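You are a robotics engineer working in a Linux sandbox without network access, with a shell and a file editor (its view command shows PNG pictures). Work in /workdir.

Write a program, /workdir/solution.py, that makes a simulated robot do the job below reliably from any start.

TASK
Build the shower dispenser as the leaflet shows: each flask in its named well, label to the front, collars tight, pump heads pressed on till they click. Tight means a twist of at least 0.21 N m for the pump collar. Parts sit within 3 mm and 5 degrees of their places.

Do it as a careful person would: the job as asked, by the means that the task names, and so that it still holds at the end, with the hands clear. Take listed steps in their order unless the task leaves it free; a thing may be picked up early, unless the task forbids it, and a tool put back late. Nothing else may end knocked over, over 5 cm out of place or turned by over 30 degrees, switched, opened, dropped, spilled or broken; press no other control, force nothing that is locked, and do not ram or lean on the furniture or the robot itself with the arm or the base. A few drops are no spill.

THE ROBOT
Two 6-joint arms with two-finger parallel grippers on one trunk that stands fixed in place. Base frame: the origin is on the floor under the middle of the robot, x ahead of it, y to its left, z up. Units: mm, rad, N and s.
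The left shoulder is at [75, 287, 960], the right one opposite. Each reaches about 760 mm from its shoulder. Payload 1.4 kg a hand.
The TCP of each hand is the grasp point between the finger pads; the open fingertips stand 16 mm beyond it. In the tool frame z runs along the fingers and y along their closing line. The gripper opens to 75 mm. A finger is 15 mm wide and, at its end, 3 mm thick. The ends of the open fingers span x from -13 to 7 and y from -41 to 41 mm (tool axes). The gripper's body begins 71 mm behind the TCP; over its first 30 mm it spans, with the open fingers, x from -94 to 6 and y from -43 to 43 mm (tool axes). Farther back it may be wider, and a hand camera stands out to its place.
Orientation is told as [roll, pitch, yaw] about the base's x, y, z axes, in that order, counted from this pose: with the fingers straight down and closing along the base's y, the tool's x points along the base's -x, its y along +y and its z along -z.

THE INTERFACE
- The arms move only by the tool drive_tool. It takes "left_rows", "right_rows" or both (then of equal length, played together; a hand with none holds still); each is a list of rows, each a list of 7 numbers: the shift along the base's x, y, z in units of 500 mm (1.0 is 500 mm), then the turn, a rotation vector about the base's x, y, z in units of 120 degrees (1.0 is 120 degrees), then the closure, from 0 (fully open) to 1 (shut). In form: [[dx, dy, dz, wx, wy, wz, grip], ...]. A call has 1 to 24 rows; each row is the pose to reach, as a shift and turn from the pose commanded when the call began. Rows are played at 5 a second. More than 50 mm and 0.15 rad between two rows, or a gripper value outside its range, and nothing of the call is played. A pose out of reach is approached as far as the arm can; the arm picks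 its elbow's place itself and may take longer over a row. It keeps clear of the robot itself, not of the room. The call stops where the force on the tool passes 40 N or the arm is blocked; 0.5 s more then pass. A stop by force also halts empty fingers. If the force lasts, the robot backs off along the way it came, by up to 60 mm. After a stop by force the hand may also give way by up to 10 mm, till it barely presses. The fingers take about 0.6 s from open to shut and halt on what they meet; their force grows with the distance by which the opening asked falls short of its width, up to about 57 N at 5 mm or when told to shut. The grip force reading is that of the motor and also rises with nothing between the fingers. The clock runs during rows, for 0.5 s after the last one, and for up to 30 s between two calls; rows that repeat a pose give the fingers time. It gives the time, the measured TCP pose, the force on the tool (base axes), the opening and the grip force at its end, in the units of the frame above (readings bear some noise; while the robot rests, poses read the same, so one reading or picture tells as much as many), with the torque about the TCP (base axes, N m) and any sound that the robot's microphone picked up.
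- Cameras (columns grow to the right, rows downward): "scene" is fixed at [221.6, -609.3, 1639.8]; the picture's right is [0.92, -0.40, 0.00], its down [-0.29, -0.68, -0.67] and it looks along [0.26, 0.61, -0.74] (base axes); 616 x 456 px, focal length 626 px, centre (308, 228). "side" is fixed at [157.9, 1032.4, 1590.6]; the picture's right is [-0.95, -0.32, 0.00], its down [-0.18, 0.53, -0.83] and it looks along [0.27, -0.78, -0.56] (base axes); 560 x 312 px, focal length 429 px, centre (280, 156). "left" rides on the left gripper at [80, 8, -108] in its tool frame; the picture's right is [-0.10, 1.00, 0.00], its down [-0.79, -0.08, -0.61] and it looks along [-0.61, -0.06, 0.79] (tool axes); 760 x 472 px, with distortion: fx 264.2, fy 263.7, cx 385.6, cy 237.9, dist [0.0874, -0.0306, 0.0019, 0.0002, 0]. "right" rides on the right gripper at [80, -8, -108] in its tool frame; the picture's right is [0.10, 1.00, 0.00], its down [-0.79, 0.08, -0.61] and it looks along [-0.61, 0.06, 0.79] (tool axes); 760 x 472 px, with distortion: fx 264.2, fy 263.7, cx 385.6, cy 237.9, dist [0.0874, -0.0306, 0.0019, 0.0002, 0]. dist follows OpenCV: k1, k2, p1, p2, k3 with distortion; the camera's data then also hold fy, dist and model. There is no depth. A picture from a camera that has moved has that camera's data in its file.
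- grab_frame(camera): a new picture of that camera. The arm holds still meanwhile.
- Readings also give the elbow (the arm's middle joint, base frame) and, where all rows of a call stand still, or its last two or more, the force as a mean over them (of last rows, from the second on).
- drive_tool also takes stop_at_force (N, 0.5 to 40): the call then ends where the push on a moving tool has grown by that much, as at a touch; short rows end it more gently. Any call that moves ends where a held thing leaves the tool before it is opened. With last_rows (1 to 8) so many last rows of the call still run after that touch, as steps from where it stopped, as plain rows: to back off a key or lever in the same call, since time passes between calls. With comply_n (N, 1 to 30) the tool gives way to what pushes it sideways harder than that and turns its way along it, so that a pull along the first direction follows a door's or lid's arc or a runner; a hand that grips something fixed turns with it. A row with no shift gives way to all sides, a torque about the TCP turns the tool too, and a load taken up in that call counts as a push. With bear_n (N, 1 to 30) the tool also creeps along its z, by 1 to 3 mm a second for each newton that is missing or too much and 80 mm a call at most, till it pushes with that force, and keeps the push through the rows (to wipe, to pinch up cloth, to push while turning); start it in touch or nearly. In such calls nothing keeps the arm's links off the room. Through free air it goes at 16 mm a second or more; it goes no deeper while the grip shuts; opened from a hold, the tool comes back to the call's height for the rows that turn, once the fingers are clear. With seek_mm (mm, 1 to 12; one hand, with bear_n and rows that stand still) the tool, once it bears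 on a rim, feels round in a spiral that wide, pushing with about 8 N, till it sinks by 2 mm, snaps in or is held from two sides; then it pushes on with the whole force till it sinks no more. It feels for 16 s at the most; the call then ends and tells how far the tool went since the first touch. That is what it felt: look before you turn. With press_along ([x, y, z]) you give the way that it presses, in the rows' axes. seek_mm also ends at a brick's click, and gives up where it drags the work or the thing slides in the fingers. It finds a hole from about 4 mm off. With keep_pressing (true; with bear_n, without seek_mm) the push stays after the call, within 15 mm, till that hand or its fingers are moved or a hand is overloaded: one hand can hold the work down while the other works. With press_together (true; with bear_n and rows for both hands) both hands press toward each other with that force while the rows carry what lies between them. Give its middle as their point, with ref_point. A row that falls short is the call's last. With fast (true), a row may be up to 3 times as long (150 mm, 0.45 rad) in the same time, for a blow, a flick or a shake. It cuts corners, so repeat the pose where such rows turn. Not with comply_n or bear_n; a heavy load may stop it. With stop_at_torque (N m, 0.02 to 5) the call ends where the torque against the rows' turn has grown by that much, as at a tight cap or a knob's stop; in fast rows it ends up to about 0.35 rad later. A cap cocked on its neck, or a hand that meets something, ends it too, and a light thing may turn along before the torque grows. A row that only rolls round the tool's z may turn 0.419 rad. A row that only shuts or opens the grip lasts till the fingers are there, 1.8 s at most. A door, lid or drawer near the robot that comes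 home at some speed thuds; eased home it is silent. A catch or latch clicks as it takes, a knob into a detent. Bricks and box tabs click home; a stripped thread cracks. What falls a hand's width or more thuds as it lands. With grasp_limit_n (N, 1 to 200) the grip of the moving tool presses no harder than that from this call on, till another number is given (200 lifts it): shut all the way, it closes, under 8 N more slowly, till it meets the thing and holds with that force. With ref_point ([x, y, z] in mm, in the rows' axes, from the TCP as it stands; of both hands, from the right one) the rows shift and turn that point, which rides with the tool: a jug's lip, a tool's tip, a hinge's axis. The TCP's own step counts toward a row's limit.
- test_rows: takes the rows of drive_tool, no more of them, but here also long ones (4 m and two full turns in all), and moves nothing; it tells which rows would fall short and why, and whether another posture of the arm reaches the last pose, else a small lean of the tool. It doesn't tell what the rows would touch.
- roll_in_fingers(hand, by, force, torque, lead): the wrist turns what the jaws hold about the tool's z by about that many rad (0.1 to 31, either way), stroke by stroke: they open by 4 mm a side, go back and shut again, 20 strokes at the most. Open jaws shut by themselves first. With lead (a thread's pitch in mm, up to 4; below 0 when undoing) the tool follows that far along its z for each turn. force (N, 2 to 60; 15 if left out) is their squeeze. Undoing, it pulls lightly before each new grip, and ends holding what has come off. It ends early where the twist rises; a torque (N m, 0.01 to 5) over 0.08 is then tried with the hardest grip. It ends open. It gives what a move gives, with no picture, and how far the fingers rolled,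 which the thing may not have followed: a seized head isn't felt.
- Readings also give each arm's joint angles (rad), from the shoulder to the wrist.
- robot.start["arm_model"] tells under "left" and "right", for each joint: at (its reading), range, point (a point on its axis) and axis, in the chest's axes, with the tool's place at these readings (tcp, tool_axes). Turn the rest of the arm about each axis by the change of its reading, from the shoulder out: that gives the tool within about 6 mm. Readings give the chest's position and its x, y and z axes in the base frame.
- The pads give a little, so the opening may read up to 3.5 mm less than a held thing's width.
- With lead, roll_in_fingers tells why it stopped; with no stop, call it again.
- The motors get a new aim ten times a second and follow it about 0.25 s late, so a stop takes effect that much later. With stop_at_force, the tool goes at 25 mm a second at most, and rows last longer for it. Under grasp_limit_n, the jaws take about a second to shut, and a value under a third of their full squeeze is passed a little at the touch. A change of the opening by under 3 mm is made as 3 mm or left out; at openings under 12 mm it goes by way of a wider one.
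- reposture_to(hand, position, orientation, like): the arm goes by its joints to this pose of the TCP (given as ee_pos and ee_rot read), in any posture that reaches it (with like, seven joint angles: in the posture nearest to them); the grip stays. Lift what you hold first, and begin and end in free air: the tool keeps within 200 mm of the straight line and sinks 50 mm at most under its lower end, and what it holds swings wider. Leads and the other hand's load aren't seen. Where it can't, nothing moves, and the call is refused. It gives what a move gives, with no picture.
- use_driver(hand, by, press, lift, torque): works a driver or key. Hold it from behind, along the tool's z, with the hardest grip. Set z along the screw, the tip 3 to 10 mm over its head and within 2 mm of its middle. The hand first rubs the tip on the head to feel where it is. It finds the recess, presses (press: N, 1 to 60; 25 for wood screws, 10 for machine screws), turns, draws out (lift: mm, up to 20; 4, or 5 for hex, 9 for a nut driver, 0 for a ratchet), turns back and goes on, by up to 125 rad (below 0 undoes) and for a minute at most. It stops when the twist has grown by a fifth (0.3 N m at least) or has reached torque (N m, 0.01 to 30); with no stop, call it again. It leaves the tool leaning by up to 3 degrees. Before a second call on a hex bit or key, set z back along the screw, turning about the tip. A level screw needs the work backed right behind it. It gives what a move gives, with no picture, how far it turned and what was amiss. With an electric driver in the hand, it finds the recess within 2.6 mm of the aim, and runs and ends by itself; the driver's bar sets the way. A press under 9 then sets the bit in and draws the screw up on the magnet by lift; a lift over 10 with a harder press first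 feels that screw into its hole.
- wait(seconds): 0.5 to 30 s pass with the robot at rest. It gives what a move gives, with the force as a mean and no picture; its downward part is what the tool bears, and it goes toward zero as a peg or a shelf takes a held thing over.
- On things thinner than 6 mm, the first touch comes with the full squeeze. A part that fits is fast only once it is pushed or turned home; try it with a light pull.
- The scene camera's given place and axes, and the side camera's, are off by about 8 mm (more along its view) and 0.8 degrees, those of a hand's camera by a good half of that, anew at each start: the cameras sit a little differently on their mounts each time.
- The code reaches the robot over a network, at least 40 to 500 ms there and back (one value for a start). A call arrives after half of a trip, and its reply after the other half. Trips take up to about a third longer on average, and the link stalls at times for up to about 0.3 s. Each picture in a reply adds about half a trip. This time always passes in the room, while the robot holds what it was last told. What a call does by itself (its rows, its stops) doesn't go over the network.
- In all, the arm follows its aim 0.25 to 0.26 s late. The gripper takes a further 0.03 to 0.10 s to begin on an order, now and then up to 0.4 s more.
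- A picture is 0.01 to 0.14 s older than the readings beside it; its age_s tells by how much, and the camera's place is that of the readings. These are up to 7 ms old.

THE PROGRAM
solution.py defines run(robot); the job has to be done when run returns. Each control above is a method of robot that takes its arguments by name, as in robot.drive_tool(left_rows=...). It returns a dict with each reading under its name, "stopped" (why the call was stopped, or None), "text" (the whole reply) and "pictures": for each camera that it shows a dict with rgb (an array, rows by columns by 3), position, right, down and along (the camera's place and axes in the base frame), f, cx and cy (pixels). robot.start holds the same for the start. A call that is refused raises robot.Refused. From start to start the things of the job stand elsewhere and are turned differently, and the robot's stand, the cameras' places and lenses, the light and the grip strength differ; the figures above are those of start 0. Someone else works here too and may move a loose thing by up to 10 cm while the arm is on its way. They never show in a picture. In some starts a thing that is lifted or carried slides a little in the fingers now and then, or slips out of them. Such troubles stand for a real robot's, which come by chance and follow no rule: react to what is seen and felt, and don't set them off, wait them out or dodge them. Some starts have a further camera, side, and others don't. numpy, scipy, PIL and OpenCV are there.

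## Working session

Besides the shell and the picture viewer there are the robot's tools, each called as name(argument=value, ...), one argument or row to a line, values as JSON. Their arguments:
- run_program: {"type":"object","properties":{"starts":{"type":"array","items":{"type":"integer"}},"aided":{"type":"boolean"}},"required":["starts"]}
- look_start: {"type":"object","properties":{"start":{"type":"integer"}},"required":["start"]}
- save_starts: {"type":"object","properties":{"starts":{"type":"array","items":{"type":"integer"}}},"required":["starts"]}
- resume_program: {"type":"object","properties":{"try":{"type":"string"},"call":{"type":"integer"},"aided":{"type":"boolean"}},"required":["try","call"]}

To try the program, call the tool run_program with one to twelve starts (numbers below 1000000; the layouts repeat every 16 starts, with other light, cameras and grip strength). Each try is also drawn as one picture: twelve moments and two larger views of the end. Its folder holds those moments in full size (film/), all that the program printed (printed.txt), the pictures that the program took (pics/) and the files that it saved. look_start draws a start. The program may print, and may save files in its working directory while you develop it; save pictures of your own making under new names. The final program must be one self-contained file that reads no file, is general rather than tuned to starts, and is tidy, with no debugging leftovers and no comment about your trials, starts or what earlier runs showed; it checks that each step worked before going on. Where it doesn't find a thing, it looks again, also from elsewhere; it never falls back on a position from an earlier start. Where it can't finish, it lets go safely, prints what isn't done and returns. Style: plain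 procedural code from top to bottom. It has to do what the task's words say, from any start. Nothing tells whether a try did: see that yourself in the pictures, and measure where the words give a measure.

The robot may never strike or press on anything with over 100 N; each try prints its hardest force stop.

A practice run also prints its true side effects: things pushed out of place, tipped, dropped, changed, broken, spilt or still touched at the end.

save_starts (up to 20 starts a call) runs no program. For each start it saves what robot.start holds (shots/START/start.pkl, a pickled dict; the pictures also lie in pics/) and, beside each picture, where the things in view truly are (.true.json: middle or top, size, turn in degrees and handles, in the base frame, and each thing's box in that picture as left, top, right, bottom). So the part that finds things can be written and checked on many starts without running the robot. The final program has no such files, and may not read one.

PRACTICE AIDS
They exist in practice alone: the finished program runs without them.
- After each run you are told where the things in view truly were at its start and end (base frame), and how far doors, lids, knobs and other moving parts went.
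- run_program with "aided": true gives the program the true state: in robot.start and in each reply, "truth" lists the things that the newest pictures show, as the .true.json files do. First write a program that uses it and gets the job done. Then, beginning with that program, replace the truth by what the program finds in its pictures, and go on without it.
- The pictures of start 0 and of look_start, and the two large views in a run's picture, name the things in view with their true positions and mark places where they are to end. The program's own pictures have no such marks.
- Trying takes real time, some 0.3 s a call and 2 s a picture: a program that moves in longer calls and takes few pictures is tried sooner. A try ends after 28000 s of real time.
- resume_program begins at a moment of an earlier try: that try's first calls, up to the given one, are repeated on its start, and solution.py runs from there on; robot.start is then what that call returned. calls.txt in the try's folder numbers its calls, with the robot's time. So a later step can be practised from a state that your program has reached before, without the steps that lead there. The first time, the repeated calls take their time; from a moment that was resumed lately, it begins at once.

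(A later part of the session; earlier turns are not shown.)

```bash
cd /workdir/dev/src; cat 30_see.py 40_move.py
```

```text
# ---------------------------------------------------------------- fitting shapes to pictures
# A view is a picture with its camera's pose and the arms' solids at that moment. A mark is a
# point on an edge of a shape: rows of (point, next point along the edge, next point across it
# toward the brighter side, 1 if that side is known).

def project(view, points):
    X = (points - view["pose"][:3, 3]) @ view["pose"][:3, :3]
    depth = np.maximum(X[..., 2], 1.0)
    x, y = X[..., 0] / depth, X[..., 1] / depth
    k1, k2, p1, p2, k3 = view.get("dist", np.zeros(5))
    r = np.minimum(x * x + y * y, 3.0)
    gain = 1 + r * (k1 + r * (k2 + r * k3))
    u = view["f"] * (x * gain + 2 * p1 * x * y + p2 * (r + 2 * x * x)) + view["cx"] - 0.5
    v = view.get("fy", view["f"]) * (y * gain + p1 * (r + 2 * y * y) + 2 * p2 * x * y) + view["cy"] - 0.5
    return np.stack([u, v], -1)


def sample(view, pixels):
    """Colours at a two-dimensional array of pixel places."""
    pixels = pixels.astype(np.float32)
    return cv2.remap(view["image"], pixels[..., 0], pixels[..., 1], cv2.INTER_LINEAR,
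                     borderMode=cv2.BORDER_REPLICATE)


def crossed(points, eye, solids, behind=False):
    """Which lines of sight meet a solid in front of their point (with behind: or beyond it)."""
    hit = np.zeros(len(points), bool)
    for planes in solids:
        here, there = points @ planes[:, :3].T + planes[:, 3], planes[:, :3] @ eye + planes[:, 3]
        if not behind and ((here > 0).all(0) & (there > 0)).any():
            continue
        slope = np.where(abs(there - here) < 1e-9, 1e-9, there - here)
        enter = np.where(slope < 0, -here / slope, -9.0 if behind else 0.0).max(1, initial=-9.0 if behind else 0.0)
        hit |= enter < np.where(slope > 0, -here / slope, 1.0).min(1, initial=1.0)
    return hit


def in_sight(view, points, ignore=()):
    """Which points lie in the picture and are hidden by no hand and no part."""
    eye, pixels = view["pose"][:3, 3], project(view, points)
    inside = ((pixels > 3) & (pixels < np.array(view["image"].shape[1::-1]) - 4)).all(1)
    inside &= (points - eye) @ view["pose"][:3, 2] > 25
    solids = list(view["arms"])
    for part in parts_but(ignore):
        solids += placed(SHAPES[part["kind"]]["pieces"], pose_of(part))
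    inside[inside] = ~crossed(points[inside] + 1.5 * unit(eye - points[inside]), eye, solids)
    return inside


def marks_along(edges, middle, eye, spacing, inside):
    way = edges[:, 1] - edges[:, 0]
    ray = unit(edges.mean(1) - eye)
    lengths = norm(way - ray * (way * ray).sum(1, keepdims=True), axis=1)
    ends = np.cumsum(lengths)
    steps = np.arange(spacing / 2, lengths.sum(), spacing)
    k = np.searchsorted(ends, steps)
    points = edges[k, 1] - way[k] * ((ends[k] - steps) / lengths[k])[:, None]
    across = 0.5 * unit(middle - points) * (inside or -1)
    return np.column_stack([points, points + 0.5 * unit(way[k]), points + across, np.full(len(k), abs(inside))])


def moved_marks(T, marks):
    return np.column_stack([apply(T, marks[:, :9].reshape(-1, 3)).reshape(-1, 9), marks[:, 9]])


def shape_marks(kind, T, view):
    """Marks, in the shape's own frame, on the outline and the lines that it shows at pose T."""
    shape, eye = SHAPES[kind], apply(inv(T), view["pose"][:3, 3])
    found = []
    for one in shape["pieces"]:
        lit = one["faces"] @ np.r_[eye, 1] > 0
        middle = one["points"].mean(0)
        marks = marks_along(one["edges"][lit[:, 0] != lit[:, 1]], middle, eye, shape["spacing"], shape["inside"])
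        outward = unit(np.cross(marks[:, 3:6] - marks[:, :3], marks[:, :3] - eye))
        outward *= np.sign(((marks[:, :3] - middle) * outward).sum(1, keepdims=True))
        others = [other["planes"] for other in shape["pieces"] if other is not one]
        found.append(marks[~crossed(marks[:, :3] + 0.7 * outward, eye, others, behind=True)])
    for line in shape["lines"]:
        if unit(eye - line["middle"]) @ line["facing"] > 0.2:
            found.append(marks_along(line["edges"], line["middle"], eye, shape["spacing"], line["inside"]))
    return np.vstack(found)


def seen_marks(kind, T, view, ignore=()):
    marks = shape_marks(kind, T, view)
    return marks[in_sight(view, apply(T, marks[:, :3]), ignore)]


def marks_in_picture(view, T, marks):
    """Pixel places of marks and the edges' normals there."""
    pixels = project(view, apply(T, marks[:, :9].reshape(-1, 3, 3)))
    normals = unit(pixels[:, 1] - pixels[:, 0])[:, ::-1] * [-1, 1]
    flip = ((pixels[:, 2] - pixels[:, 0]) * normals).sum(1) < 0
    return pixels[:, 0], np.where(flip[:, None], -normals, normals)


def edge_maps(view, spread):
    """How much edge lies within spread pixels, for 16 signed and 8 unsigned directions."""
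    if spread not in view["maps"]:
        image = cv2.GaussianBlur(view["image"], (0, 0), 0.8)
        gx, gy = cv2.Sobel(image, -1, 1, 0) / 8, cv2.Sobel(image, -1, 0, 1) / 8
        channel = (gx * gx + gy * gy).argmax(2)[..., None]
        gx, gy = (np.take_along_axis(g, channel, 2)[..., 0] for g in (gx, gy))
        size = np.hypot(gx, gy) + 1e-6
        strength = size ** 2 / (size ** 2 + (2 + 0.03 * image.max(2)) ** 2)
        maps = []
        for angle in np.arange(16, dtype=np.float32) * np.pi / 8:
            one = strength * cv2.pow(np.maximum(gx * np.cos(angle) + gy * np.sin(angle), 0) / size, 12)
            maps.append(cv2.dilate(one, np.ones((spread + 1, spread + 1)))[::spread // 2, ::spread // 2])
        maps += [np.maximum(maps[k], maps[k + 8]) for k in range(8)]
        maps = [cv2.GaussianBlur(one, (0, 0), 1.0) - 0.6 * cv2.blur(one, (13, 13)) for one in maps]
        view["maps"][spread] = np.pad(np.array(maps, np.float16), ((0, 0), (1, 1), (1, 1)))
    return view["maps"][spread]


def edge_score(view, pixels, normals, signed, spread):
    """Sum of the edge under each set of marks; pixels has one row of places for each set."""
    maps = edge_maps(view, spread)
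    way = np.round(np.arctan2(normals[:, 1], normals[:, 0]) * 8 / np.pi).astype(int) % 16
    cells = (pixels / (spread // 2) + 1.5).astype(int)
    return maps[np.where(signed > 0, way, 16 + way % 8), np.clip(cells[..., 1], 0, maps.shape[1] - 1),
                np.clip(cells[..., 0], 0, maps.shape[2] - 1)].sum(-1, dtype=np.float32)


def edges_across(view, pixels, normals, signed):
    """Places and strengths of the picture's edges on a short line across each mark."""
    steps = np.arange(-7, 7.1, 0.5)
    line = pixels[:, None] + steps[:, None] * normals[:, None]
    along = normals[:, None, ::-1] * [-1, 1]
    colours = sum(sample(view, line + k * along) for k in (-1.5, -0.5, 0.5, 1.5)) / 4
    slope = 2 * ndimage.gaussian_filter1d(colours, 1.2, axis=1, order=1)
    size = np.sqrt((slope ** 2).mean(2)) * ((signed[:, None] == 0) | (slope @ [2, 1, 0] > 0))
    strength = size ** 2 / (size ** 2 + (1.5 + 0.015 * colours.max(2).mean(1, keepdims=True)) ** 2)
    strength *= np.sqrt(size / (ndimage.maximum_filter1d(size, 11, axis=1) + 1e-6))
    before, here, after = size[:, 2:-4], size[:, 3:-3], size[:, 4:-2]
    places = steps[3:-3] + 0.25 * np.clip((before - after) / np.minimum(before - 2 * here + after, -1e-6), -1, 1)
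    return places, strength[:, 3:-3] * ((here >= before) & (here > after))


def pixel_rates(view, T, marks):
    """How the marks move in the picture as the shape shifts and turns in its own frame."""
    pixels = [project(view, apply(T @ from_six(0.01 * x), marks[:, :3])) for x in np.eye(7, 6, -1)]
    return np.stack(pixels[1:], -1) * 100 - pixels[0][..., None] * 100


def guesses(sights, T, doubt):
    """Searches the range of doubt for deviations from pose T at which the marks lie on edges."""
    values, vectors = np.linalg.eigh(doubt)
    root = vectors * np.sqrt(np.maximum(values, 0))
    thinned = []
    for view, marks in sights:
        marks = marks[::len(marks) // 200 + 1]
        thinned.append((view, *marks_in_picture(view, T, marks), marks[:, 9], pixel_rates(view, T, marks) @ root))
    across = np.vstack([np.einsum("ni,nik->nk", normals, rates) for _, _, normals, _, rates in thinned])
    values, ways = np.linalg.eigh(across.T @ across / len(across))
    reach = np.sqrt(np.maximum(values, 1e-9))

    def score(trials, spread):
        total = sum(edge_score(view, pixels + np.tensordot(trials, rates, (-1, -1)), normals, signed, spread)
                    for view, pixels, normals, signed, rates in thinned)
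        return total / len(across) - 0.002 * (trials ** 2).sum(-1)

    best = 1.2 * S["random"].normal(size=(3000 if reach.max() > 5 else 600, 6))
    for spread in [size for size in (8, 4) if size < 1.5 * reach.max()] + [2]:
        best = best[np.argsort(-score(best, spread))[:5 * spread]]
        for shrink in (1.0, 1.4, 1.8, 2.2):
            sizes = np.minimum(0.5, 0.5 * spread / reach / shrink)
            trials = best[:, None] + (S["random"].normal(size=(len(best), 25, 6)) * sizes) @ ways.T
            trials[:, 0] = best
            best = trials[np.arange(len(best)), score(trials, spread).argmax(1)]
    return best[np.argsort(-score(best, 2))[:3]] @ root.T


def snap_to_edges(sights, T, x, doubt, slacks):
    """Refines the deviation x from pose T. Gives it, its certainty, and how well each mark fits."""
    prior = inv(doubt)
    for slack in slacks:
        pose, rates, places, strengths = T @ from_six(x), [], [], []
        for view, marks in sights:
            pixels, normals = marks_in_picture(view, pose, marks)
            rates.append(np.einsum("ni,nik->nk", normals, pixel_rates(view, pose, marks)))
            found = edges_across(view, pixels, normals, marks[:, 9])
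            places.append(found[0])
            strengths.append(found[1])
        rates, places, strengths = np.vstack(rates), np.vstack(places), np.vstack(strengths)
        step, rows = np.zeros(6), np.arange(len(rates))
        for _ in range(4):
            weights = strengths / (1 + ((places - (rates @ step)[:, None]) / slack) ** 2) ** 2
            nearest = weights.argmax(1)
            weights = weights[rows, nearest]
            certainty = (rates.T * weights) @ rates + prior
            step = np.linalg.solve(certainty, (rates.T * weights) @ places[rows, nearest] - prior @ x)
        x = to_six(from_six(x) @ from_six(step))
    return x, certainty, weights


def fit(marks_at, T, views, doubt):
    """Fits a shape that is expected at pose T to the views; marks_at(pose, view) gives its marks.

    Gives the deviation in the shape's frame, the doubt left and the share of marks that lie on edges.
    """
    def sights_at(pose):
        return [(view, marks) for view in views for marks in [marks_at(pose, view)] if len(marks) >= 12]

    sights = sights_at(T)
    if not sights:
        return np.zeros(6), doubt, 0.0
    results = [snap_to_edges(sights, T, x, doubt, (2.0, 1.3, 0.9)) for x in [np.zeros(6), *guesses(sights, T, doubt)]]
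    x = max(results, key=lambda result: result[2].sum() - 0.3 * result[0] @ inv(doubt) @ result[0])[0]
    x, certainty, weights = snap_to_edges(sights_at(T @ from_six(x)) or sights, T, x, doubt, (1.3, 0.9, 0.7))
    return x, inv(certainty), weights.sum() / (len(weights) + 10)


def fit_part(kind, T, views, spread, ignore=()):
    """The pose near T at which a part fits the views best, and how well it fits.

    spread gives the likely deviations in the part's frame: six numbers, or rows of such.
    """
    spread = np.diag(spread) if np.ndim(spread) == 1 else spread
    x, _, match = fit(lambda pose, view: seen_marks(kind, pose, view, ignore), T, views, spread.T @ spread)
    note("fit", kind, T, x, match, views, ignore, spread)  #DEV
    return T @ from_six(x), match


def calibrate(view, pose_for, marks_at, least):
    """Corrects the calibration from a fixed shape in the view; pose_for(errors) is the camera's pose."""
    for widen in (0.0, 0.0, 1.0, 0.0):
        pose = view["pose"] = pose_for(S["errors"])
        rates = np.array([to_six(pose @ inv(pose_for(S["errors"] + 1e-3 * step))) * 1e3
                          for step in np.eye(len(S["errors"]))]).T
        prior = S["doubt"] + widen * S["first doubt"]
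        doubt = rates @ prior @ rates.T
        x, left, match = fit(marks_at, np.eye(4), [view], doubt)
        note("cal", view, widen, to_six(inv(pose) @ inv(from_six(x)) @ pose), match)  #DEV
        if match < least:
            continue
        gain = prior @ rates.T @ inv(doubt)
        S["errors"], S["doubt"] = S["errors"] + gain @ x, prior
        if norm(x[3:]) < 1.0:
            S["doubt"] = prior - gain @ (doubt - left) @ gain.T
            view["pose"] = pose_for(S["errors"])
            return True
    view["pose"] = pose_for(S["errors"])
    return False


def new_view(camera, picture):
    return {**picture, "camera": camera, "image": picture["rgb"].astype(np.float32), "maps": {}, "arms": []}


def find_fingers(view):
    """Finds from the open fingers' outline how a hand's camera sits on its mount."""
    hand, marks = view["camera"], []
    for (a, b, outside), side in itertools.product(FINGER_OUTLINE, (1, -1)):
        points = (np.linspace(a, b, 16) + [0, opening(hand) / 2, 0]) * [1, side, 1]
        marks.append(np.column_stack([points, points + 0.5 * unit(points[-1] - points[0]),
                                      points + [0, 0.5 * side * outside, 0], np.ones(16)]))
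    calibrate(view, lambda errors: mount_pose(hand, errors), lambda *_: np.vstack(marks), 0.5)


def locate(view):
    """Finds the camera's pose from the board, the holder and the rack."""
    camera = view["camera"]
    if camera in HANDS:
        # What the arm's model leaves unexplained fades as the arm moves away from its last picture.
        distance, angle = apart(read_pose(camera), S["looked from"][camera])
        S["looked from"][camera] = read_pose(camera)
        keep, rest = np.exp(-0.03 - distance / 200 - angle / 50), S["slots"]["rest", camera]
        S["errors"][rest] *= keep
        S["doubt"][rest] *= keep
        S["doubt"][:, rest] *= keep
        S["doubt"][rest, rest] += (1 - keep ** 2) * np.diag(REST_SPREAD ** 2)

    def kit_marks(pose, _):
        view["arms"] = arm_solids("left") + arm_solids("right")
        return np.vstack([moved_marks(part["pose"], seen_marks(part["kind"], part["pose"], view))
                          for part in (S["holder"], S["rack"])])

    view["located"] = calibrate(view, lambda errors: camera_pose(camera, errors), kit_marks, 0.45)
    view["arms"] = arm_solids("left") + arm_solids("right")
    return view


def look(camera):
    return locate(new_view(camera, S["robot"].grab_frame(camera=camera)["pictures"][camera]))


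def scan(kind, views, poses, reach, step, spread, ignore=()):
    """Slides the shape around each of the poses. Gives (score, pose) of each one's best place, best first."""
    line = np.arange(-reach, reach + 0.1, step)
    shifts = np.array([(x, y, 0) for x in line for y in line])
    results = []
    for T in poses:
        total, count = np.zeros(len(shifts)), 40
        for view in views:
            marks = seen_marks(kind, T, view, ignore)
            if len(marks):
                normals = marks_in_picture(view, T, marks)[1]
                pixels = project(view, apply(T, marks[:, :3]) + shifts[:, None])
                total += edge_score(view, pixels, normals, marks[:, 9], spread)
                count += len(marks)
        results.append((total.max() / count, at(*shifts[total.argmax()]) @ T))
    return sorted(results, key=lambda result: -result[0])


def find_board(view):
    """Searches a view for the board, anywhere on the table in front of the robot. Tells whether it is there."""
    board, before = S["slots"]["board"], (S["errors"].copy(), S["doubt"].copy())
    view["pose"] = camera_pose(view["camera"], S["errors"])
    poses = [at(0, y, 0, yaw) for y in (-170, 170) for yaw in np.arange(-30, 31, 2)]
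    T = board_pose(S["errors"]) @ scan("holder", [view], poses, 170, 10, 8, S["parts"])[0][1]
    S["errors"][board] = [*T[:3, 3], yaw_of(T)]
    if not locate(view)["located"]:
        S["errors"], S["doubt"] = before
    return view["located"]


# ---------------------------------------------------------------- moving the hands
# To keep clear of things, a hand, its arm and what it holds are covered with balls: rows of
# (centre, radius).

class Trouble(Exception):
    """A step that did not work out and may be tried again."""


def balls_along(a, b, radius, count):
    return np.column_stack([np.linspace(a, b, count), np.full(count, radius)])


def moved_balls(T, balls):
    return np.column_stack([apply(T, balls[:, :3]), balls[:, 3]])


def finger_balls():
    balls = []
    for z in np.arange(16, -66, -8):
        far, thick = (np.interp(-z, -FINGER_SECTIONS[:, 0], FINGER_SECTIONS[:, k]) for k in (1, 2))
        balls += [balls_along((far, y, z), (FINGER_NEAR_X, y, z), 0, int(3 - far / 9)) for y in (0, thick)]
    return np.vstack(balls)


def skin_balls(kind):
    edges = np.vstack([one["edges"] for one in SHAPES[kind]["pieces"]])
    points = np.linspace(edges[:, 0], edges[:, 1], 12).reshape(-1, 3)
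    points = np.vstack([points[np.unique((points / 6).round(), axis=0, return_index=True)[1]],
                        [one["points"].mean(0) for one in SHAPES[kind]["pieces"]]])
    return np.column_stack([points, np.zeros(len(points))])


FINGER_BALLS = finger_balls()
SKIN_BALLS = {kind: skin_balls(kind) for kind in SHAPES}
PALM_BALLS = np.vstack([balls_along((x, -36, -76), (x, 36, -76), 15, 5) for x in (-6, -25, -44, -63, -82)]
                       + [balls_along((-44, 0, -115), (-44, 0, -215), 40, 4)])


def hand_balls(hand, width):
    """The balls of a hand at that opening, in the tool frame."""
    camera = apply(S["mounts"][hand], (0, 0, -14))
    finger = FINGER_BALLS + [0, width / 2, 0, 0]
    return np.vstack([finger, finger * [1, -1, 1, 1], PALM_BALLS, [[*camera, 19]],
                      balls_along(camera, (-20, 0, -122), 8, 7)])


def arm_at(hand, T):
    """Coarse balls of the whole arm with its tool at T, and the room left to the arm's limits."""
    points, _, room = posture(hand, pose_to_read(hand, T, 1))
    points = apply(inv(board_pose(S["errors"])), points)
    links = [balls_along(points[k], points[k + 1], 48, 6) for k in (1, 2, 3)]
    tool = np.array([(-5, -25, -5, 25), (-5, 25, -5, 25), (-40, -20, -65, 56), (-40, 20, -65, 56),
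                     (-44, 0, -150, 50), (85, 0, -118, 25), (35, 0, -118, 20)], float)
    return np.vstack(links + [moved_balls(T, tool)]), room


def between_balls(a, b):
    return (norm(a[:, None, :3] - b[:, :3], axis=2) - a[:, 3:] - b[:, 3]).min()


def boxed(pieces, T):
    corners = [apply(T, one["points"]) for one in pieces]
    return [(planes, points.min(0), points.max(0)) for planes, points in zip(placed(pieces, T), corners)]


def obstacles(ignore=()):
    """The solids of the parts that stand about, each with its bounding box."""
    return [solid for part in parts_but([*ignore, *S["held"].values()])
            for solid in boxed(SHAPES[part["kind"]]["pieces"], part["pose"])]


def gap(balls, solids, least=25.0):
    """The distance between balls and solids, if it is less than least."""
    lows, highs = balls[:, :3] - balls[:, 3:], balls[:, :3] + balls[:, 3:]
    lowest, highest = lows.min(0), highs.max(0)
    for planes, low, high in solids:
        if (highest > low - least).all() and (lowest < high + least).all():
            near = balls[((highs > low - least) & (lows < high + least)).all(1)]
            least = ((near[:, :3] @ planes[:, :3].T + planes[:, 3]).max(1) - near[:, 3]).min(initial=least)
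    return least


GROUND = boxed(GROUND_PIECES, np.eye(4))
WAY_HEIGHTS = (100, 130, 160, 185, 205, 230, 280)


def clearance(balls, T, solids):
    balls = moved_balls(T, balls)
    return gap(balls, solids) if gap(balls, GROUND) > 1 else -1.0


def plan_way(hand, goal):
    """Poses on a way to the goal that is in reach and clear of the parts and the other arm, or None."""
    start, balls, solids = tool_pose(hand), hand_balls(hand, opening(hand)), obstacles()
    other, part = arm_at(OTHER[hand], tool_pose(OTHER[hand]))[0], S["held"][hand]
    if part:
        balls = np.vstack([balls, moved_balls(part["pose"], SKIN_BALLS[part["kind"]])])

    def margins(T):
        arm, room = arm_at(hand, T)
        return np.array([gap(moved_balls(T, balls), solids + GROUND), between_balls(arm, other), room])

    at_start, at_goal = margins(start), margins(goal)
    if (at_goal < [0, 15, 0]).any():
        return None

    def free(T):
        near_ends = np.minimum(at_start + 0.1 * apart(T, start)[0], at_goal + 0.1 * apart(T, goal)[0]) - 4
        return (margins(T) > np.minimum([16, 25, 3], near_ends)).all()

    def detours(T, back):
        shift = back * unit((foot_of(hand) - T[:3, 3]) * [1, 1, 0])
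        return [at(*shift[:2], height - T[2, 3]) @ T for height in (T[2, 3], *WAY_HEIGHTS) if height >= T[2, 3]]

    def leg(A, B):
        # A wide turn has to pass through the middle of the wrist's range.
        roll, ends = askew(hand, B) - askew(hand, A), [A, B]
        if abs(roll) > 120:
            ends.insert(1, hand_pose((A[:3, 3] + B[:3, 3]) / 2, yaw_of(A) + roll / 2, 180 - tilt_of(A)))
        poses = [T for pair in zip(ends, ends[1:]) for T in between(*pair, 15, 5)]
        return ends[1:] if all(free(T) for T in poses[1::3] + poses[::3] + poses[2::3]) else None

    if leg(start, goal):
        return leg(start, goal)
    firsts, lasts = [], []
    for back in (0, 30, 70, 130):
        known = len(firsts), len(lasts)
        firsts += [T for T in detours(start, back) if leg(start, T)]
        lasts += [T for T in detours(goal, back) if leg(T, goal)]
        vias = [(A, B) for i, A in enumerate(firsts) for j, B in enumerate(lasts) if i >= known[0] or j >= known[1]]
        for A, B in sorted(vias, key=lambda via: apart(start, via[0])[0] + apart(*via)[0] + apart(via[1], goal)[0]):
            if leg(A, B):
                return [A, A, *leg(A, B), B, goal]
    return None


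def has_lost(hand):
    part = S["held"][hand]
    return bool(part) and S["closure"][hand] == 1 and opening(hand) < 3


def command(hand, aims, **options):
    """Sends the motors through aims in the base frame."""
    for first in range(0, len(aims), 24):
        start, batch = S["aim"][hand], aims[first:first + 24]
        rows = [np.r_[(aim[:3, 3] - start[:3, 3]) / 500, turn_vector(aim[:3, :3] @ start[:3, :3].T) / 120,
                      S["closure"][hand]].tolist() for aim in batch]
        try:
            S["reading"] = S["robot"].drive_tool(**{hand + "_rows": rows}, **options)
        except S["robot"].Refused as refusal:
            raise Trouble(f"a move was refused ({refusal})") from refusal
        S["aim"][hand] = batch[-1]
        S["heard"] += S["reading"]["text"]
        if S["reading"]["stopped"] or "out of reach" in S["reading"]["text"]:
            S["aim"][hand] = read_pose(hand)
            raise Trouble(f"the {hand} hand stopped short ({S['reading']['stopped'] or 'out of reach'})")
        if any(has_lost(side) for side in HANDS):
            raise Trouble("a part slipped out of the fingers")


def hang_free(hand):
    """In free air the tool rests at the motors' aim, whatever a stop has done to that aim."""
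    if apart(S["aim"][hand], read_pose(hand))[0] > 5:
        S["aim"][hand] = read_pose(hand)


def drive(hand, poses, step=35.0):
    """Moves the tool through poses; the motors' aim keeps the lead that it has over the tool."""
    lead, aims = inv(read_pose(hand)) @ S["aim"][hand], [S["aim"][hand]]
    for T in poses:
        aims += between(aims[-1], pose_to_read(hand, T) @ lead, step)
    command(hand, aims[1:])


def bear(hand, poses, force=(0, 0, 0), step=8.0, **options):
    """Moves the tool through poses while it pushes on what it touches with a force."""
    aims = [S["aim"][hand]]
    for T in poses:
        aims += between(aims[-1], aim_for_force(hand, pose_to_read(hand, T), force), step)
    command(hand, aims[1:], **options)


def settle(hand, goal, within=1.0):
    """Moves straight to the goal and corrects until the tool is that near to it (mm and degrees)."""
    for _ in range(5):
        if max(apart(tool_pose(hand), goal)) < within:
            return
        drive(hand, [goal], 12)
    if max(apart(tool_pose(hand), goal)) > within + 3:
        raise Trouble(f"the {hand} hand does not get to its place")


def travel(hand, goal, may_park=True):
    """Takes the tool through free air to the goal; the other arm makes way if it has to."""
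    if max(apart(tool_pose(hand), goal)) < 5:
        return
    poses = plan_way(hand, goal)
    if poses is None and may_park:
        park(OTHER[hand])
        poses = plan_way(hand, goal)
    if poses is None:
        raise Trouble(f"no free way for the {hand} hand")
    drive(hand, poses)
    hang_free(hand)


def park(hand):
    travel(hand, inv(board_pose(S["errors"])) @ hand_pose((320, 340 * HANDS[hand], 990), -20 * HANDS[hand], 30), False)


def set_jaws(hand, width, force=200):
    S["closure"][hand] = float(np.clip(1 - width / 75, 0, 1))
    command(hand, [S["aim"][hand]], grasp_limit_n=force)


def felt(hand):
    """Force and torque on the tool, in the board's axes."""
    R = board_pose(S["errors"])[:3, :3]
    return np.r_[S["reading"][hand + "_wrist_force"] @ R, S["reading"][hand + "_ft_torque"] @ R]


def watch(hand, point, bearing, elevation, distance, other_poses=()):
    """Aims a hand's camera at a point from about that side, clear of the other hand's coming poses."""
    balls, solids, other = hand_balls(hand, 75), obstacles(), OTHER[hand]
    other_arm = np.vstack([arm_at(other, T)[0] for T in [tool_pose(other), *other_poses]])
    options = itertools.product(range(-90, 91, 15), (-10, 0, 12, 24), (0, 40, 80, 140), (-36, -18, 0, 18, 36))
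    for swing, rise, farther, aside in sorted(options, key=lambda option: norm(np.divide(option, (20, 15, 45, 30)))):
        way = turn([0, 0, bearing + swing]) @ turn([0, elevation + rise, 0])[:, 0]
        eye = point - (distance + farther) * way
        T = hand_pose(eye, bearing + swing + aside, 70 - elevation - rise) @ at(*-S["mounts"][hand][:3, 3])
        arm, room = arm_at(hand, T)
        if room < 12 or between_balls(arm, other_arm) < 40 or gap(moved_balls(T, balls), solids + GROUND) < 24:
            continue
        if crossed(np.array([point - 45 * way]), eye, [solid[0] for solid in solids])[0]:
            continue
        log("watch", hand, point, bearing + swing, elevation + rise, distance + farther, aside)  #DEV
        travel(hand, T)
        if opening(hand) < 70:
            set_jaws(hand, 75)
        return
    park(hand)
```

```bash
cd /workdir/dev/src; cat 50_find.py 70_screw.py 90_run.py
```

```text
# ---------------------------------------------------------------- finding the parts

SUPPLY = {"left": {"kinds": ("flask",), "middle": (-20, 250, 60)},
          "right": {"kinds": ("stem", "head", "collar"), "middle": (-10, -275, 20)}}
# The ways in which a part can rest on a level, as (tilt, spin about its own axis), each with the
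# yaws at which it looks different.
UPRIGHT = (0, 0)
RESTS = {"flask": {UPRIGHT: range(0, 90, 15), (90, 0): range(0, 360, 15)},
         "stem": {(84.4, 0): range(0, 360, 12), (105.7, 0): range(0, 360, 12)},
         "collar": {UPRIGHT: [0], (180, 0): [0], (90, 0): range(0, 360, 30)},
         "head": dict.fromkeys([UPRIGHT, (180, 0), (74, 107.5), (74, -107.5)], range(0, 360, 30))}
# Logarithms of red and of blue over green.
TINTS = {"shampoo": (0.35, -1.3), "conditioner": (0.05, -0.1), "shower gel": (-0.55, -0.3)}
NAME_HEIGHT = 60.5
ROUND = ("stem", "collar")


def of_kind(kind):
    return [part for part in S["parts"] if part["kind"] == kind]


def missing(kind):
    return len(WELL_Y) - len(of_kind(kind))


def loose(kind):
    return [part for part in parts_but(S["held"].values()) if part["kind"] == kind and "well" not in part]


def built(name, kind):
    """The part of that kind that has been set into the named well, or None."""
    return next((part for part in of_kind(kind) if part.get("well") == name), None)


def middle_of(kind, T):
    return apply(T, UP * SHAPES[kind]["height"] / 2)


def ground_at(x, y):
    """The height of the rack, the holder, the board or the table at a place."""
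    for part in S["rack"], S["holder"]:
        if (placed(SHAPES[part["kind"]]["pieces"], part["pose"])[0] @ [x, y, 20, 1] < 0).all():
            return HOLDER_TOP
    return 0.0 if (np.abs([x, y]) < BOARD_HALF).all() else TABLE_Z


def attitude(yaw, tilt, spin):
    return turn([0, 0, yaw]) @ turn([0, tilt, 0]) @ turn([0, 0, spin])


def at_rest(kind, place, R):
    """The pose of a part that rests in attitude R with its middle over a place."""
    T = frame(R, [0, 0, 0])
    lowest = min(apply(T, one["points"])[:, 2].min() for one in SHAPES[kind]["pieces"])
    return at(*place[:2] - middle_of(kind, T)[:2], ground_at(*place[:2]) - lowest) @ T


def spread_about(P, sizes):
    """The spread of a part at pose P that shifts along and turns about the axes in which P is given."""
    return np.array([to_six(inv(P) @ from_six(0.01 * motion) @ P) * 100 for motion in np.diag(sizes)])


def on_its_side(T):
    return abs(T[2, 2]) < 0.9


def resting(part, shift, yaw, tip=0.1):
    """The spread of a part that rests on a known level. On its side, it may be propped up by tip degrees."""
    kind, T = part["kind"], part["pose"]
    if not on_its_side(T):
        tip, yaw = 0.1, 0.1 if kind in ROUND else yaw
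    return spread_about(at(*-middle_of(kind, T)) @ T, [shift, shift, tip / 2, tip, tip, yaw])


def in_fingers(part, slide):
    """The spread of a held part, which may slide and swing between the pads."""
    return np.vstack([spread_about(part["pose"], [slide, 0.05, slide, 0.2, 1.5 * slide, 0.2]),
                      [0, 0, 0, 0, 0, 1.5 if part["kind"] == "head" else 0]])


def survey(hand, point):
    """Views of a place from the fixed cameras and, with a hand's camera, from three sides."""
    point, views = np.array(point, float), [look(camera) for camera in S["mounts"] if camera not in HANDS]
    for swing in (45, 0, -50):
        watch(hand, point, bearing_to(hand, point) + swing * HANDS[hand], 45, 315)
        views.append(look(hand))
    return [view for view in views if view["located"]]


def face_rows(view, flask, face, heights):
    """The mean colours of level strips on a flask's face, and the pixels per mm there; 0 if it is hidden."""
    T = pose_of(flask) @ at(0, 0, 0, 90 * face)
    points = apply(T, [[(-24.6, y, z) for y in range(-12, 13)] for z in heights])
    pixels = project(view, points)
    facing = unit(view["pose"][:3, 3] - points.mean((0, 1))) @ T[:3, :3] @ FRONT
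    if facing < 0.2 or not in_sight(view, points[::3, ::6].reshape(-1, 3), [flask]).all():
        return None, 0.0
    along, upward = unit(pixels[0, -1] - pixels[0, 0]), pixels[-1, 12] - pixels[0, 12]
    return sample(view, pixels).mean(1), abs(along[0] * upward[1] - along[1] * upward[0]) / np.ptp(heights)


def read_label(flask, views):
    """Weighs up which face bears the line with the name, and makes that the flask's front."""
    for view, face in itertools.product(views, range(4)):
        colours, scale = face_rows(view, flask, face, NAME_HEIGHT + np.arange(-7.5, 7.6, 0.5))
        if scale > 0.25:
            light = np.log(ndimage.gaussian_filter1d(colours.sum(1), 1.5) + 10)
            ink = (np.minimum(light[:-22], light[22:]) - light[11:-11]).max()
            expected = 0.16 * min(scale, 0.8) ** 2
            flask["ink"][face] += min(scale, 1.2) ** 3 * np.clip(ink / expected - 0.5, -0.5, 1.0)
            log("  ink", flask.get("name"), view["camera"], view.get("n"), face, scale, round(float(ink), 3), round(float(expected), 3))  #DEV
    front = flask["ink"].argmax()
    flask["ink"], flask["pose"] = np.roll(flask["ink"], -front), flask["pose"] @ at(0, 0, 0, 90 * front)


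def front_known(part):
    return part["kind"] != "flask" or part["ink"][0] > 0.08


def name_by_colour(flask, views):
    """The name, among those not given yet, that suits the colour of a flask's body; None if that is hidden."""
    rows = [face_rows(view, flask, face, np.arange(z, z + 7)) for view in views for face in range(4) for z in (15, 32)]
    colours = [colours for colours, scale in rows if scale]
    if not colours:
        return None
    red, green, blue = np.log(np.vstack(colours) + 5).T
    tint = np.median([red - green, blue - green], axis=1)
    log("  tint", tint)  #DEV
    names = [name for name in TINTS if all(other.get("name") != name for other in of_kind("flask"))]
    return min(names, key=lambda name: norm((tint - TINTS[name]) * [1, 0.6]))


def refit(part, views, spread, least=0.3):
    """Corrects a part's pose from the views. Tells whether it is there."""
    T, match = fit_part(part["kind"], pose_of(part), views, spread, [part])
    if match >= least:
        set_pose(part, T)
        if part["kind"] == "flask":
            read_label(part, views)
    return match >= least


def has_room(kind, T, least, ignore=()):
    return gap(moved_balls(T, SKIN_BALLS[kind]), obstacles(ignore)) > least


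def search(kind, views, centre, rests):
    """Likely poses, round a place, of parts that aren't known yet; the best come first."""
    line = np.arange(-150, 151, 50)
    poses = [at_rest(kind, (x, y), attitude(yaw, *rest)) for x in centre[0] + line for y in centre[1] + line
             for rest in rests for yaw in RESTS[kind][rest]]
    tried, fits = [], []
    for _, T in scan(kind, views, poses, 27, 3, 4):
        fresh = all(apart(T, other)[0] > 10 or T[:3, 2] @ other[:3, 2] < 0.5 for other in tried)
        if len(tried) < 14 and fresh and has_room(kind, T, -5):
            tried.append(T)
            guess = {"kind": kind, "pose": at_rest(kind, middle_of(kind, T), T[:3, :3])}
            DEV["quiet"] = True  #DEV
            fits.append(fit_part(kind, guess["pose"], views, resting(guess, 4, 15, 5)))
            DEV["quiet"] = False  #DEV
    fits.sort(key=lambda result: -result[1])
    log("search", kind, [(*middle_of(kind, T).round().tolist(), round(float(yaw_of(T))), round(float(tilt_of(T))), round(float(m), 2)) for T, m in fits[:6]])  #DEV
    return [T for T, match in fits if match > 0.25]


def find_spout(head, views):
    """Tries every way in which a head's spout may point, and keeps the one that fits best."""
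    up = head["pose"][2, :3]
    spins = (0, 2 * np.degrees(np.arctan2(up[1], up[0]))) if on_its_side(head["pose"]) else range(0, 360, 30)
    poses = [head["pose"] @ at(0, 0, 0, spin) for spin in spins]
    DEV["quiet"] = True  #DEV
    fits = [fit_part("head", T, views, resting({**head, "pose": T}, 0.7, 10)) for T in poses]
    DEV["quiet"] = False  #DEV
    log("spout", [(round(float(yaw_of(T))), round(float(m), 2)) for T, m in sorted(fits, key=lambda result: -result[1])[:5]])  #DEV
    head["pose"] = max(fits, key=lambda result: result[1])[0]


def add_parts(kind, views, centre, rests):
    """Takes note of the parts of a kind that the views show round a place and that aren't known yet."""
    for T in search(kind, views, centre, rests) if missing(kind) else []:
        part = {"kind": kind, "pose": T, "ink": np.zeros(4)}
        if not missing(kind) or not has_room(kind, T, -3):
            continue
        if kind == "head":
            find_spout(part, views)
        if kind == "flask":
            part["name"] = name_by_colour(part, views)
        if part.get("name", kind) and refit(part, views, resting(part, 1, 2, 2), 0.37):
            S["parts"].append(part)


def forget(part):
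    S["last seen"][part["kind"]] = middle_of(part["kind"], pose_of(part))[:2]
    S["parts"] = parts_but([part])


def search_rack(views):
    refit(S["rack"], views, [2, 0.1, 0.1, 0.1, 0.1, 0.1])
    for x in RACK_HOLES:
        stem = {"kind": "stem", "pose": S["rack"]["pose"] @ at(x, 0, RACK_FLOOR)}
        if missing("stem") and has_room("stem", stem["pose"], 0, [S["rack"]]):
            if refit(stem, views, resting(stem, 1, 0)):
                S["parts"].append(stem)


def take_stock(hand):
    """Finds the parts that stand ready on a hand's side, and forgets those that are no longer there."""
    kinds, middle = SUPPLY[hand]["kinds"], SUPPLY[hand]["middle"]
    views = survey(hand, middle)
    for part in [part for kind in kinds for part in loose(kind)]:
        if norm(part["pose"][:3, 3] - middle) < 160:
            if tilt_of(part["pose"]) > 10 or not refit(part, views, resting(part, 1.5, 2), 0.33):
                forget(part)
    for kind in kinds:
        if kind == "stem":
            search_rack(views)
        else:
            add_parts(kind, views, middle, [UPRIGHT] if hand in S["unseen sides"] else RESTS[kind])
    S["unseen sides"] = [side for side in S["unseen sides"] if side != hand]
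    log("STOCK", [(p.get("name", p["kind"]), *p["pose"][:2, 3].round().tolist(), round(yaw_of(p["pose"])), *(p["ink"].round(2).tolist() if p["kind"] == "flask" else [])) for kind in kinds for p in loose(kind)])  #DEV


def find_again(kind):
    """Searches for a part that has gone missing: round the place where it was last seen, then all along the board."""
    count, last = missing(kind), S["last seen"].get(kind, np.zeros(2))
    places = [last] + [np.array([-40, y]) for y in (-380, -130, 130, 380)]
    for place in sorted(places, key=lambda place: norm(place - last)):
        point = np.r_[place, 20.0]
        hand = min(HANDS, key=lambda hand: norm(point - foot_of(hand)))
        add_parts(kind, survey(hand, point), point, RESTS[kind])
        if missing(kind) < count:
            return
    raise Trouble(f"a {kind} is nowhere to be seen")


# ---------------------------------------------------------------- screwing down and pressing on

TIGHT = 0.3  # N m, with a margin over what is asked
HEAD_HOME = 146.0
MOST_LEAD = 105.0  # the motors take an aim farther from the tool for a blocked arm


def choose_stroke(collar):
    """The hand, its lean and the widest range of headings through which it can turn the collar."""
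    solids, here, choices = obstacles([collar]), at(*collar["pose"][:3, 3]), []
    for hand, lean in itertools.product(HANDS, range(15, 61, 5)):
        balls, first = hand_balls(hand, SHAPES["collar"]["width"] + 10), None
        for heading in range(130, -131, -5):
            T = here @ grip_pose("collar", heading, lean)
            if arm_at(hand, T)[1] < 13 or clearance(balls, raised(T, THREAD_END - here[2, 3]), solids) < 4.5:
                first = None
                continue
            first = heading if first is None else min(first, heading + 120)
            if first - heading >= 40:
                cost = 1080 / (first - heading) + lean / 2.5 + abs(askew(hand, T) + (first - heading) / 2) / 50
                choices.append((cost, hand, lean, first, heading))
    if not choices:
        raise Trouble("no hand can get at the collar")
    log("stroke", min(choices))  #DEV
    return min(choices)[1:]


def screw_down(name):
    """Turns a collar down stroke by stroke, following the thread, till it withstands a firm twist."""
    collar, width = built(name, "collar"), SHAPES["collar"]["width"]
    hand, lean, first, last = choose_stroke(collar)

    def tool_at(heading, sink=0.0):
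        return at(WELL_X, WELL_Y[name], collar["pose"][2, 3] - sink) @ grip_pose("collar", heading, lean)

    def arc(start, end):
        return np.linspace(start, end, int(abs(end - start) / 6.7) + 2)[1:]

    def swing_to(end):
        bear(hand, [tool_at(heading) for heading in arc(yaw_of(tool_pose(hand)), end)], step=30)

    def withstands():
        start = yaw_of(tool_pose(hand))
        for heading in np.arange(start - 5, max(start - 26, last - 6), -5):
            bear(hand, [tool_at(heading)] * 3)
            log("TWIST", felt(hand))  #DEV
            if felt(hand)[5] > TIGHT:
                bear(hand, [tool_pose(hand)])
                return True
        return False

    ahead = np.clip(-askew(hand, tool_at(0)), last, first)
    outside = at(*turn([0, 0, ahead]) @ [-45, 0, 25]) @ tool_at(ahead)
    park(OTHER[hand])
    travel(hand, outside)
    set_jaws(hand, width + 10)
    look(hand)
    settle(hand, tool_at(ahead), 2.5)
    look(hand)
    for _ in range(1800 // (first - last)):
        swing_to(first)
        collar["pose"] = at(WELL_X, WELL_Y[name], collar["pose"][2, 3])
        refit(collar, [look(hand)], [0.5, 0.5, 2, 0.1, 0.1, 0.1])
        log("STROKE", collar["pose"][2, 3], [t for word in ("collar", "flask") for t in true_parts(word) if abs(t[0][1] - WELL_Y[name]) < 40])  #DEV
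        settle(hand, tool_at(first), 2)
        set_jaws(hand, 0, 32)
        try:
            bear(hand, [tool_at(heading, (first - heading) / 360 * THREAD_PITCH) for heading in arc(first, last)],
                 -1.5 * UP, 30, stop_at_torque=TIGHT)
        except Trouble:
            if "torque" in (S["reading"]["stopped"] or "") and collar["pose"][2, 3] < THREAD_END + 4.5:
                collar["fast"] = withstands()
        collar["pose"] = raised(collar["pose"], (yaw_of(tool_pose(hand)) - first) / 360 * THREAD_PITCH)
        set_jaws(hand, width + 10)
        hang_free(hand)
        if collar.get("fast"):
            break
    swing_to(ahead)
    bear(hand, [outside], step=12)
    if not collar.get("fast"):
        raise Trouble(f"the {name} collar does not get tight")


def press_down(hand, goal):
    """Presses the gripped head straight down, harder and harder. Tells whether it clicked."""
    extra, S["heard"] = np.zeros(3), ""
    here = pose_to_read(hand, goal)
    for force in (8, 14, 18, 21, 24, 27, 30, 33):
        if "snap" in S["heard"] or apart(aim_for_force(hand, here, extra - force * UP), here)[0] > MOST_LEAD:
            break
        bear(hand, [goal] * 4, extra - force * UP)
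        log("PRESS", force, extra, [t for t in true_parts("head") if abs(t[0][1] - goal[1, 3]) < 40])  #DEV
        extra += np.clip(0.6 * (felt(hand)[:3] - force * UP), -3, 3)
    bear(hand, [goal], -2 * UP, 12)
    return "snap" in S["heard"]


def press_home(name):
    """Presses on a head that has not clicked yet, with the hand that can press the hardest there."""
    head = built(name, "head")
    solids, choices = obstacles([head]), []
    for hand, heading, lean in itertools.product(HANDS, range(-45, 46, 15), range(15, 61, 5)):
        T = head["pose"] @ grip_pose("head", heading, lean)
        if ease(hand, "head", T, 10, 18, solids) > -np.inf:
            here = pose_to_read(hand, T)
            choices.append((apart(aim_for_force(hand, here, -20 * UP), here)[0], hand, heading, lean))
    if not choices:
        raise Trouble(f"no hand can get at the {name} head")
    _, hand, heading, lean = min(choices)
    seat, grip = seat_of(name, "head"), grip_pose("head", heading, lean)
    stand_by(hand, "head", seat, head["pose"] @ grip)
    take_hold(hand, head, head["pose"] @ grip)
    clicked = press_down(hand, at(*head["pose"][:2, 3], HEAD_HOME, yaw_of(seat)) @ grip)
    set_jaws(hand, SHAPES["head"]["width"] + 12)
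    draw_back(hand, "head")
    head["fast"] = sits_at(hand, head, seat) and (clicked or head["pose"][2, 3] < HEAD_HOME + 1.2)
    if not head["fast"]:
        raise Trouble(f"the {name} head does not click home")


# ---------------------------------------------------------------- the job

def get_ready(robot):
    """Finds the board and calibrates the cameras."""
    holder, rack = {"kind": "holder", "pose": np.eye(4)}, {"kind": "rack", "pose": at(*RACK_PLACE)}
    S.clear()
    S.update({"robot": robot, "reading": robot.start, "holder": holder, "rack": rack, "parts": [holder, rack],
              "held": dict.fromkeys(HANDS), "closure": dict.fromkeys(HANDS, 0.0), "heard": "", "last seen": {},
              "bound for": None, "unseen sides": list(HANDS), "random": np.random.default_rng(0)})
    S["aim"] = {hand: read_pose(hand) for hand in HANDS}
    start_calibration()
    pictures = robot.start["pictures"]
    cameras = [camera for camera in ("scene", "side", "left", "right") if camera in pictures]
    for _ in range(2):
        views = [new_view(camera, pictures[camera]) for camera in cameras]
        for view in views[-2:]:
            find_fingers(view)
        if any(find_board(view) for view in views):
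            for view in views:
                if not view.get("located"):
                    locate(view)
            S["parts"].append({"kind": "trunk", "pose": inv(board_pose(S["errors"]))})
            return
        for hand in HANDS:
            park(hand)
        pictures = {camera: robot.grab_frame(camera=camera)["pictures"][camera] for camera in cameras}
    raise Trouble("the kit board is nowhere to be seen")


def fit_one(kind):
    """Sets one more part of a kind into the dispenser."""
    if not any(S["held"].values()):
        fetch(kind)
    hand = "left" if S["held"]["left"] else "right"
    part, name = S["held"][hand], S["bound for"]
    seat = set_in(hand, name)
    clicked = kind == "head" and press_down(hand, raised(seat, HEAD_HOME - seat[2, 3]) @ inv(part["pose"]))
    if kind == "head" and not clicked:
        check_held(hand, [hand, OTHER[hand]])
        if pose_of(part)[2, 3] > seat[2, 3] + 1:
            raise Trouble("the head does not go onto the stem")
    let_go(hand)
    sits = sits_at(hand, part, seat_of(name, kind))
    if not sits and not clicked:
        raise Trouble(f"the {name} {kind} does not sit right")
    part.update(well=name, fast=clicked and sits)


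def steps_left():
    """What is still to do, in the leaflet's order: (words, function, argument)."""
    steps = [(f"find the parts on the {hand}", take_stock, hand) for hand in S["unseen sides"]]
    for kind in HANDLING:
        steps += [(f"fit the {name} {kind}", fit_one, kind) for name in WELL_Y if not built(name, kind)]
        unfixed = [name for name in WELL_Y if not (built(name, kind) or {}).get("fast")]
        if kind == "collar":
            steps += [(f"tighten the {name} collar", screw_down, name) for name in unfixed]
        if kind == "head":
            steps += [(f"press the {name} head home", press_home, name) for name in unfixed]
    return steps


def free_hands(keep):
    """Opens the jaws that hold nothing of their own, and puts a held part down unless it is to be kept."""
    S["reading"] = S["robot"].wait(seconds=1)
    for hand in filter(has_lost, HANDS):
        log("LOST", S["held"][hand]["kind"], true_parts(S["held"][hand]["kind"]))  #DEV
        forget(S["held"][hand])
        S["held"][hand] = None
    for hand in HANDS:
        if S["held"][hand] and not keep:
            put_away(hand)
        elif not S["held"][hand] and S["closure"][hand] == 1:
            bear(hand, [tool_pose(hand)], step=12)
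            set_jaws(hand, opening(hand) + 15)
            hang_free(hand)


def recover(failures):
    """After a step has failed: frees the hands and finds out whether the loose parts are still in their places."""
    free_hands(keep=S["bound for"] and failures % 2)
    if not any(S["held"].values()):
        take_stock("right" if all(built(name, "flask") for name in WELL_Y) else "left")


def build():
    failures = 0
    while steps_left():
        checkpoint(steps_left()[0][0])  #DEV
        try:
            if failures:
                recover(failures)
            _, step, argument = steps_left()[0]
            step(argument)
            failures = 0
        except Trouble as trouble:
            log("TROUBLE", trouble)  #DEV
            failures += 1
            if failures == 6:
                raise


def finish():
    """Lets go of everything and takes the hands away."""
    for step, argument in (free_hands, False), (park, "left"), (park, "right"):
        try:
            step(argument)
        except Trouble as trouble:
            print(f"While clearing up, {trouble}.")


def run(robot):
    robot = Spy(robot)  #DEV
    try:
        get_ready(robot)
        build()
        print("The dispenser is built.")
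    except Trouble as trouble:
        print(f"Stopped, as {trouble}. Not done: " + "; ".join(words for words, _, _ in steps_left()) + ".")
    finally:  #DEV
        robot.save()  #DEV
    finish()
    checkpoint("end")  #DEV
```

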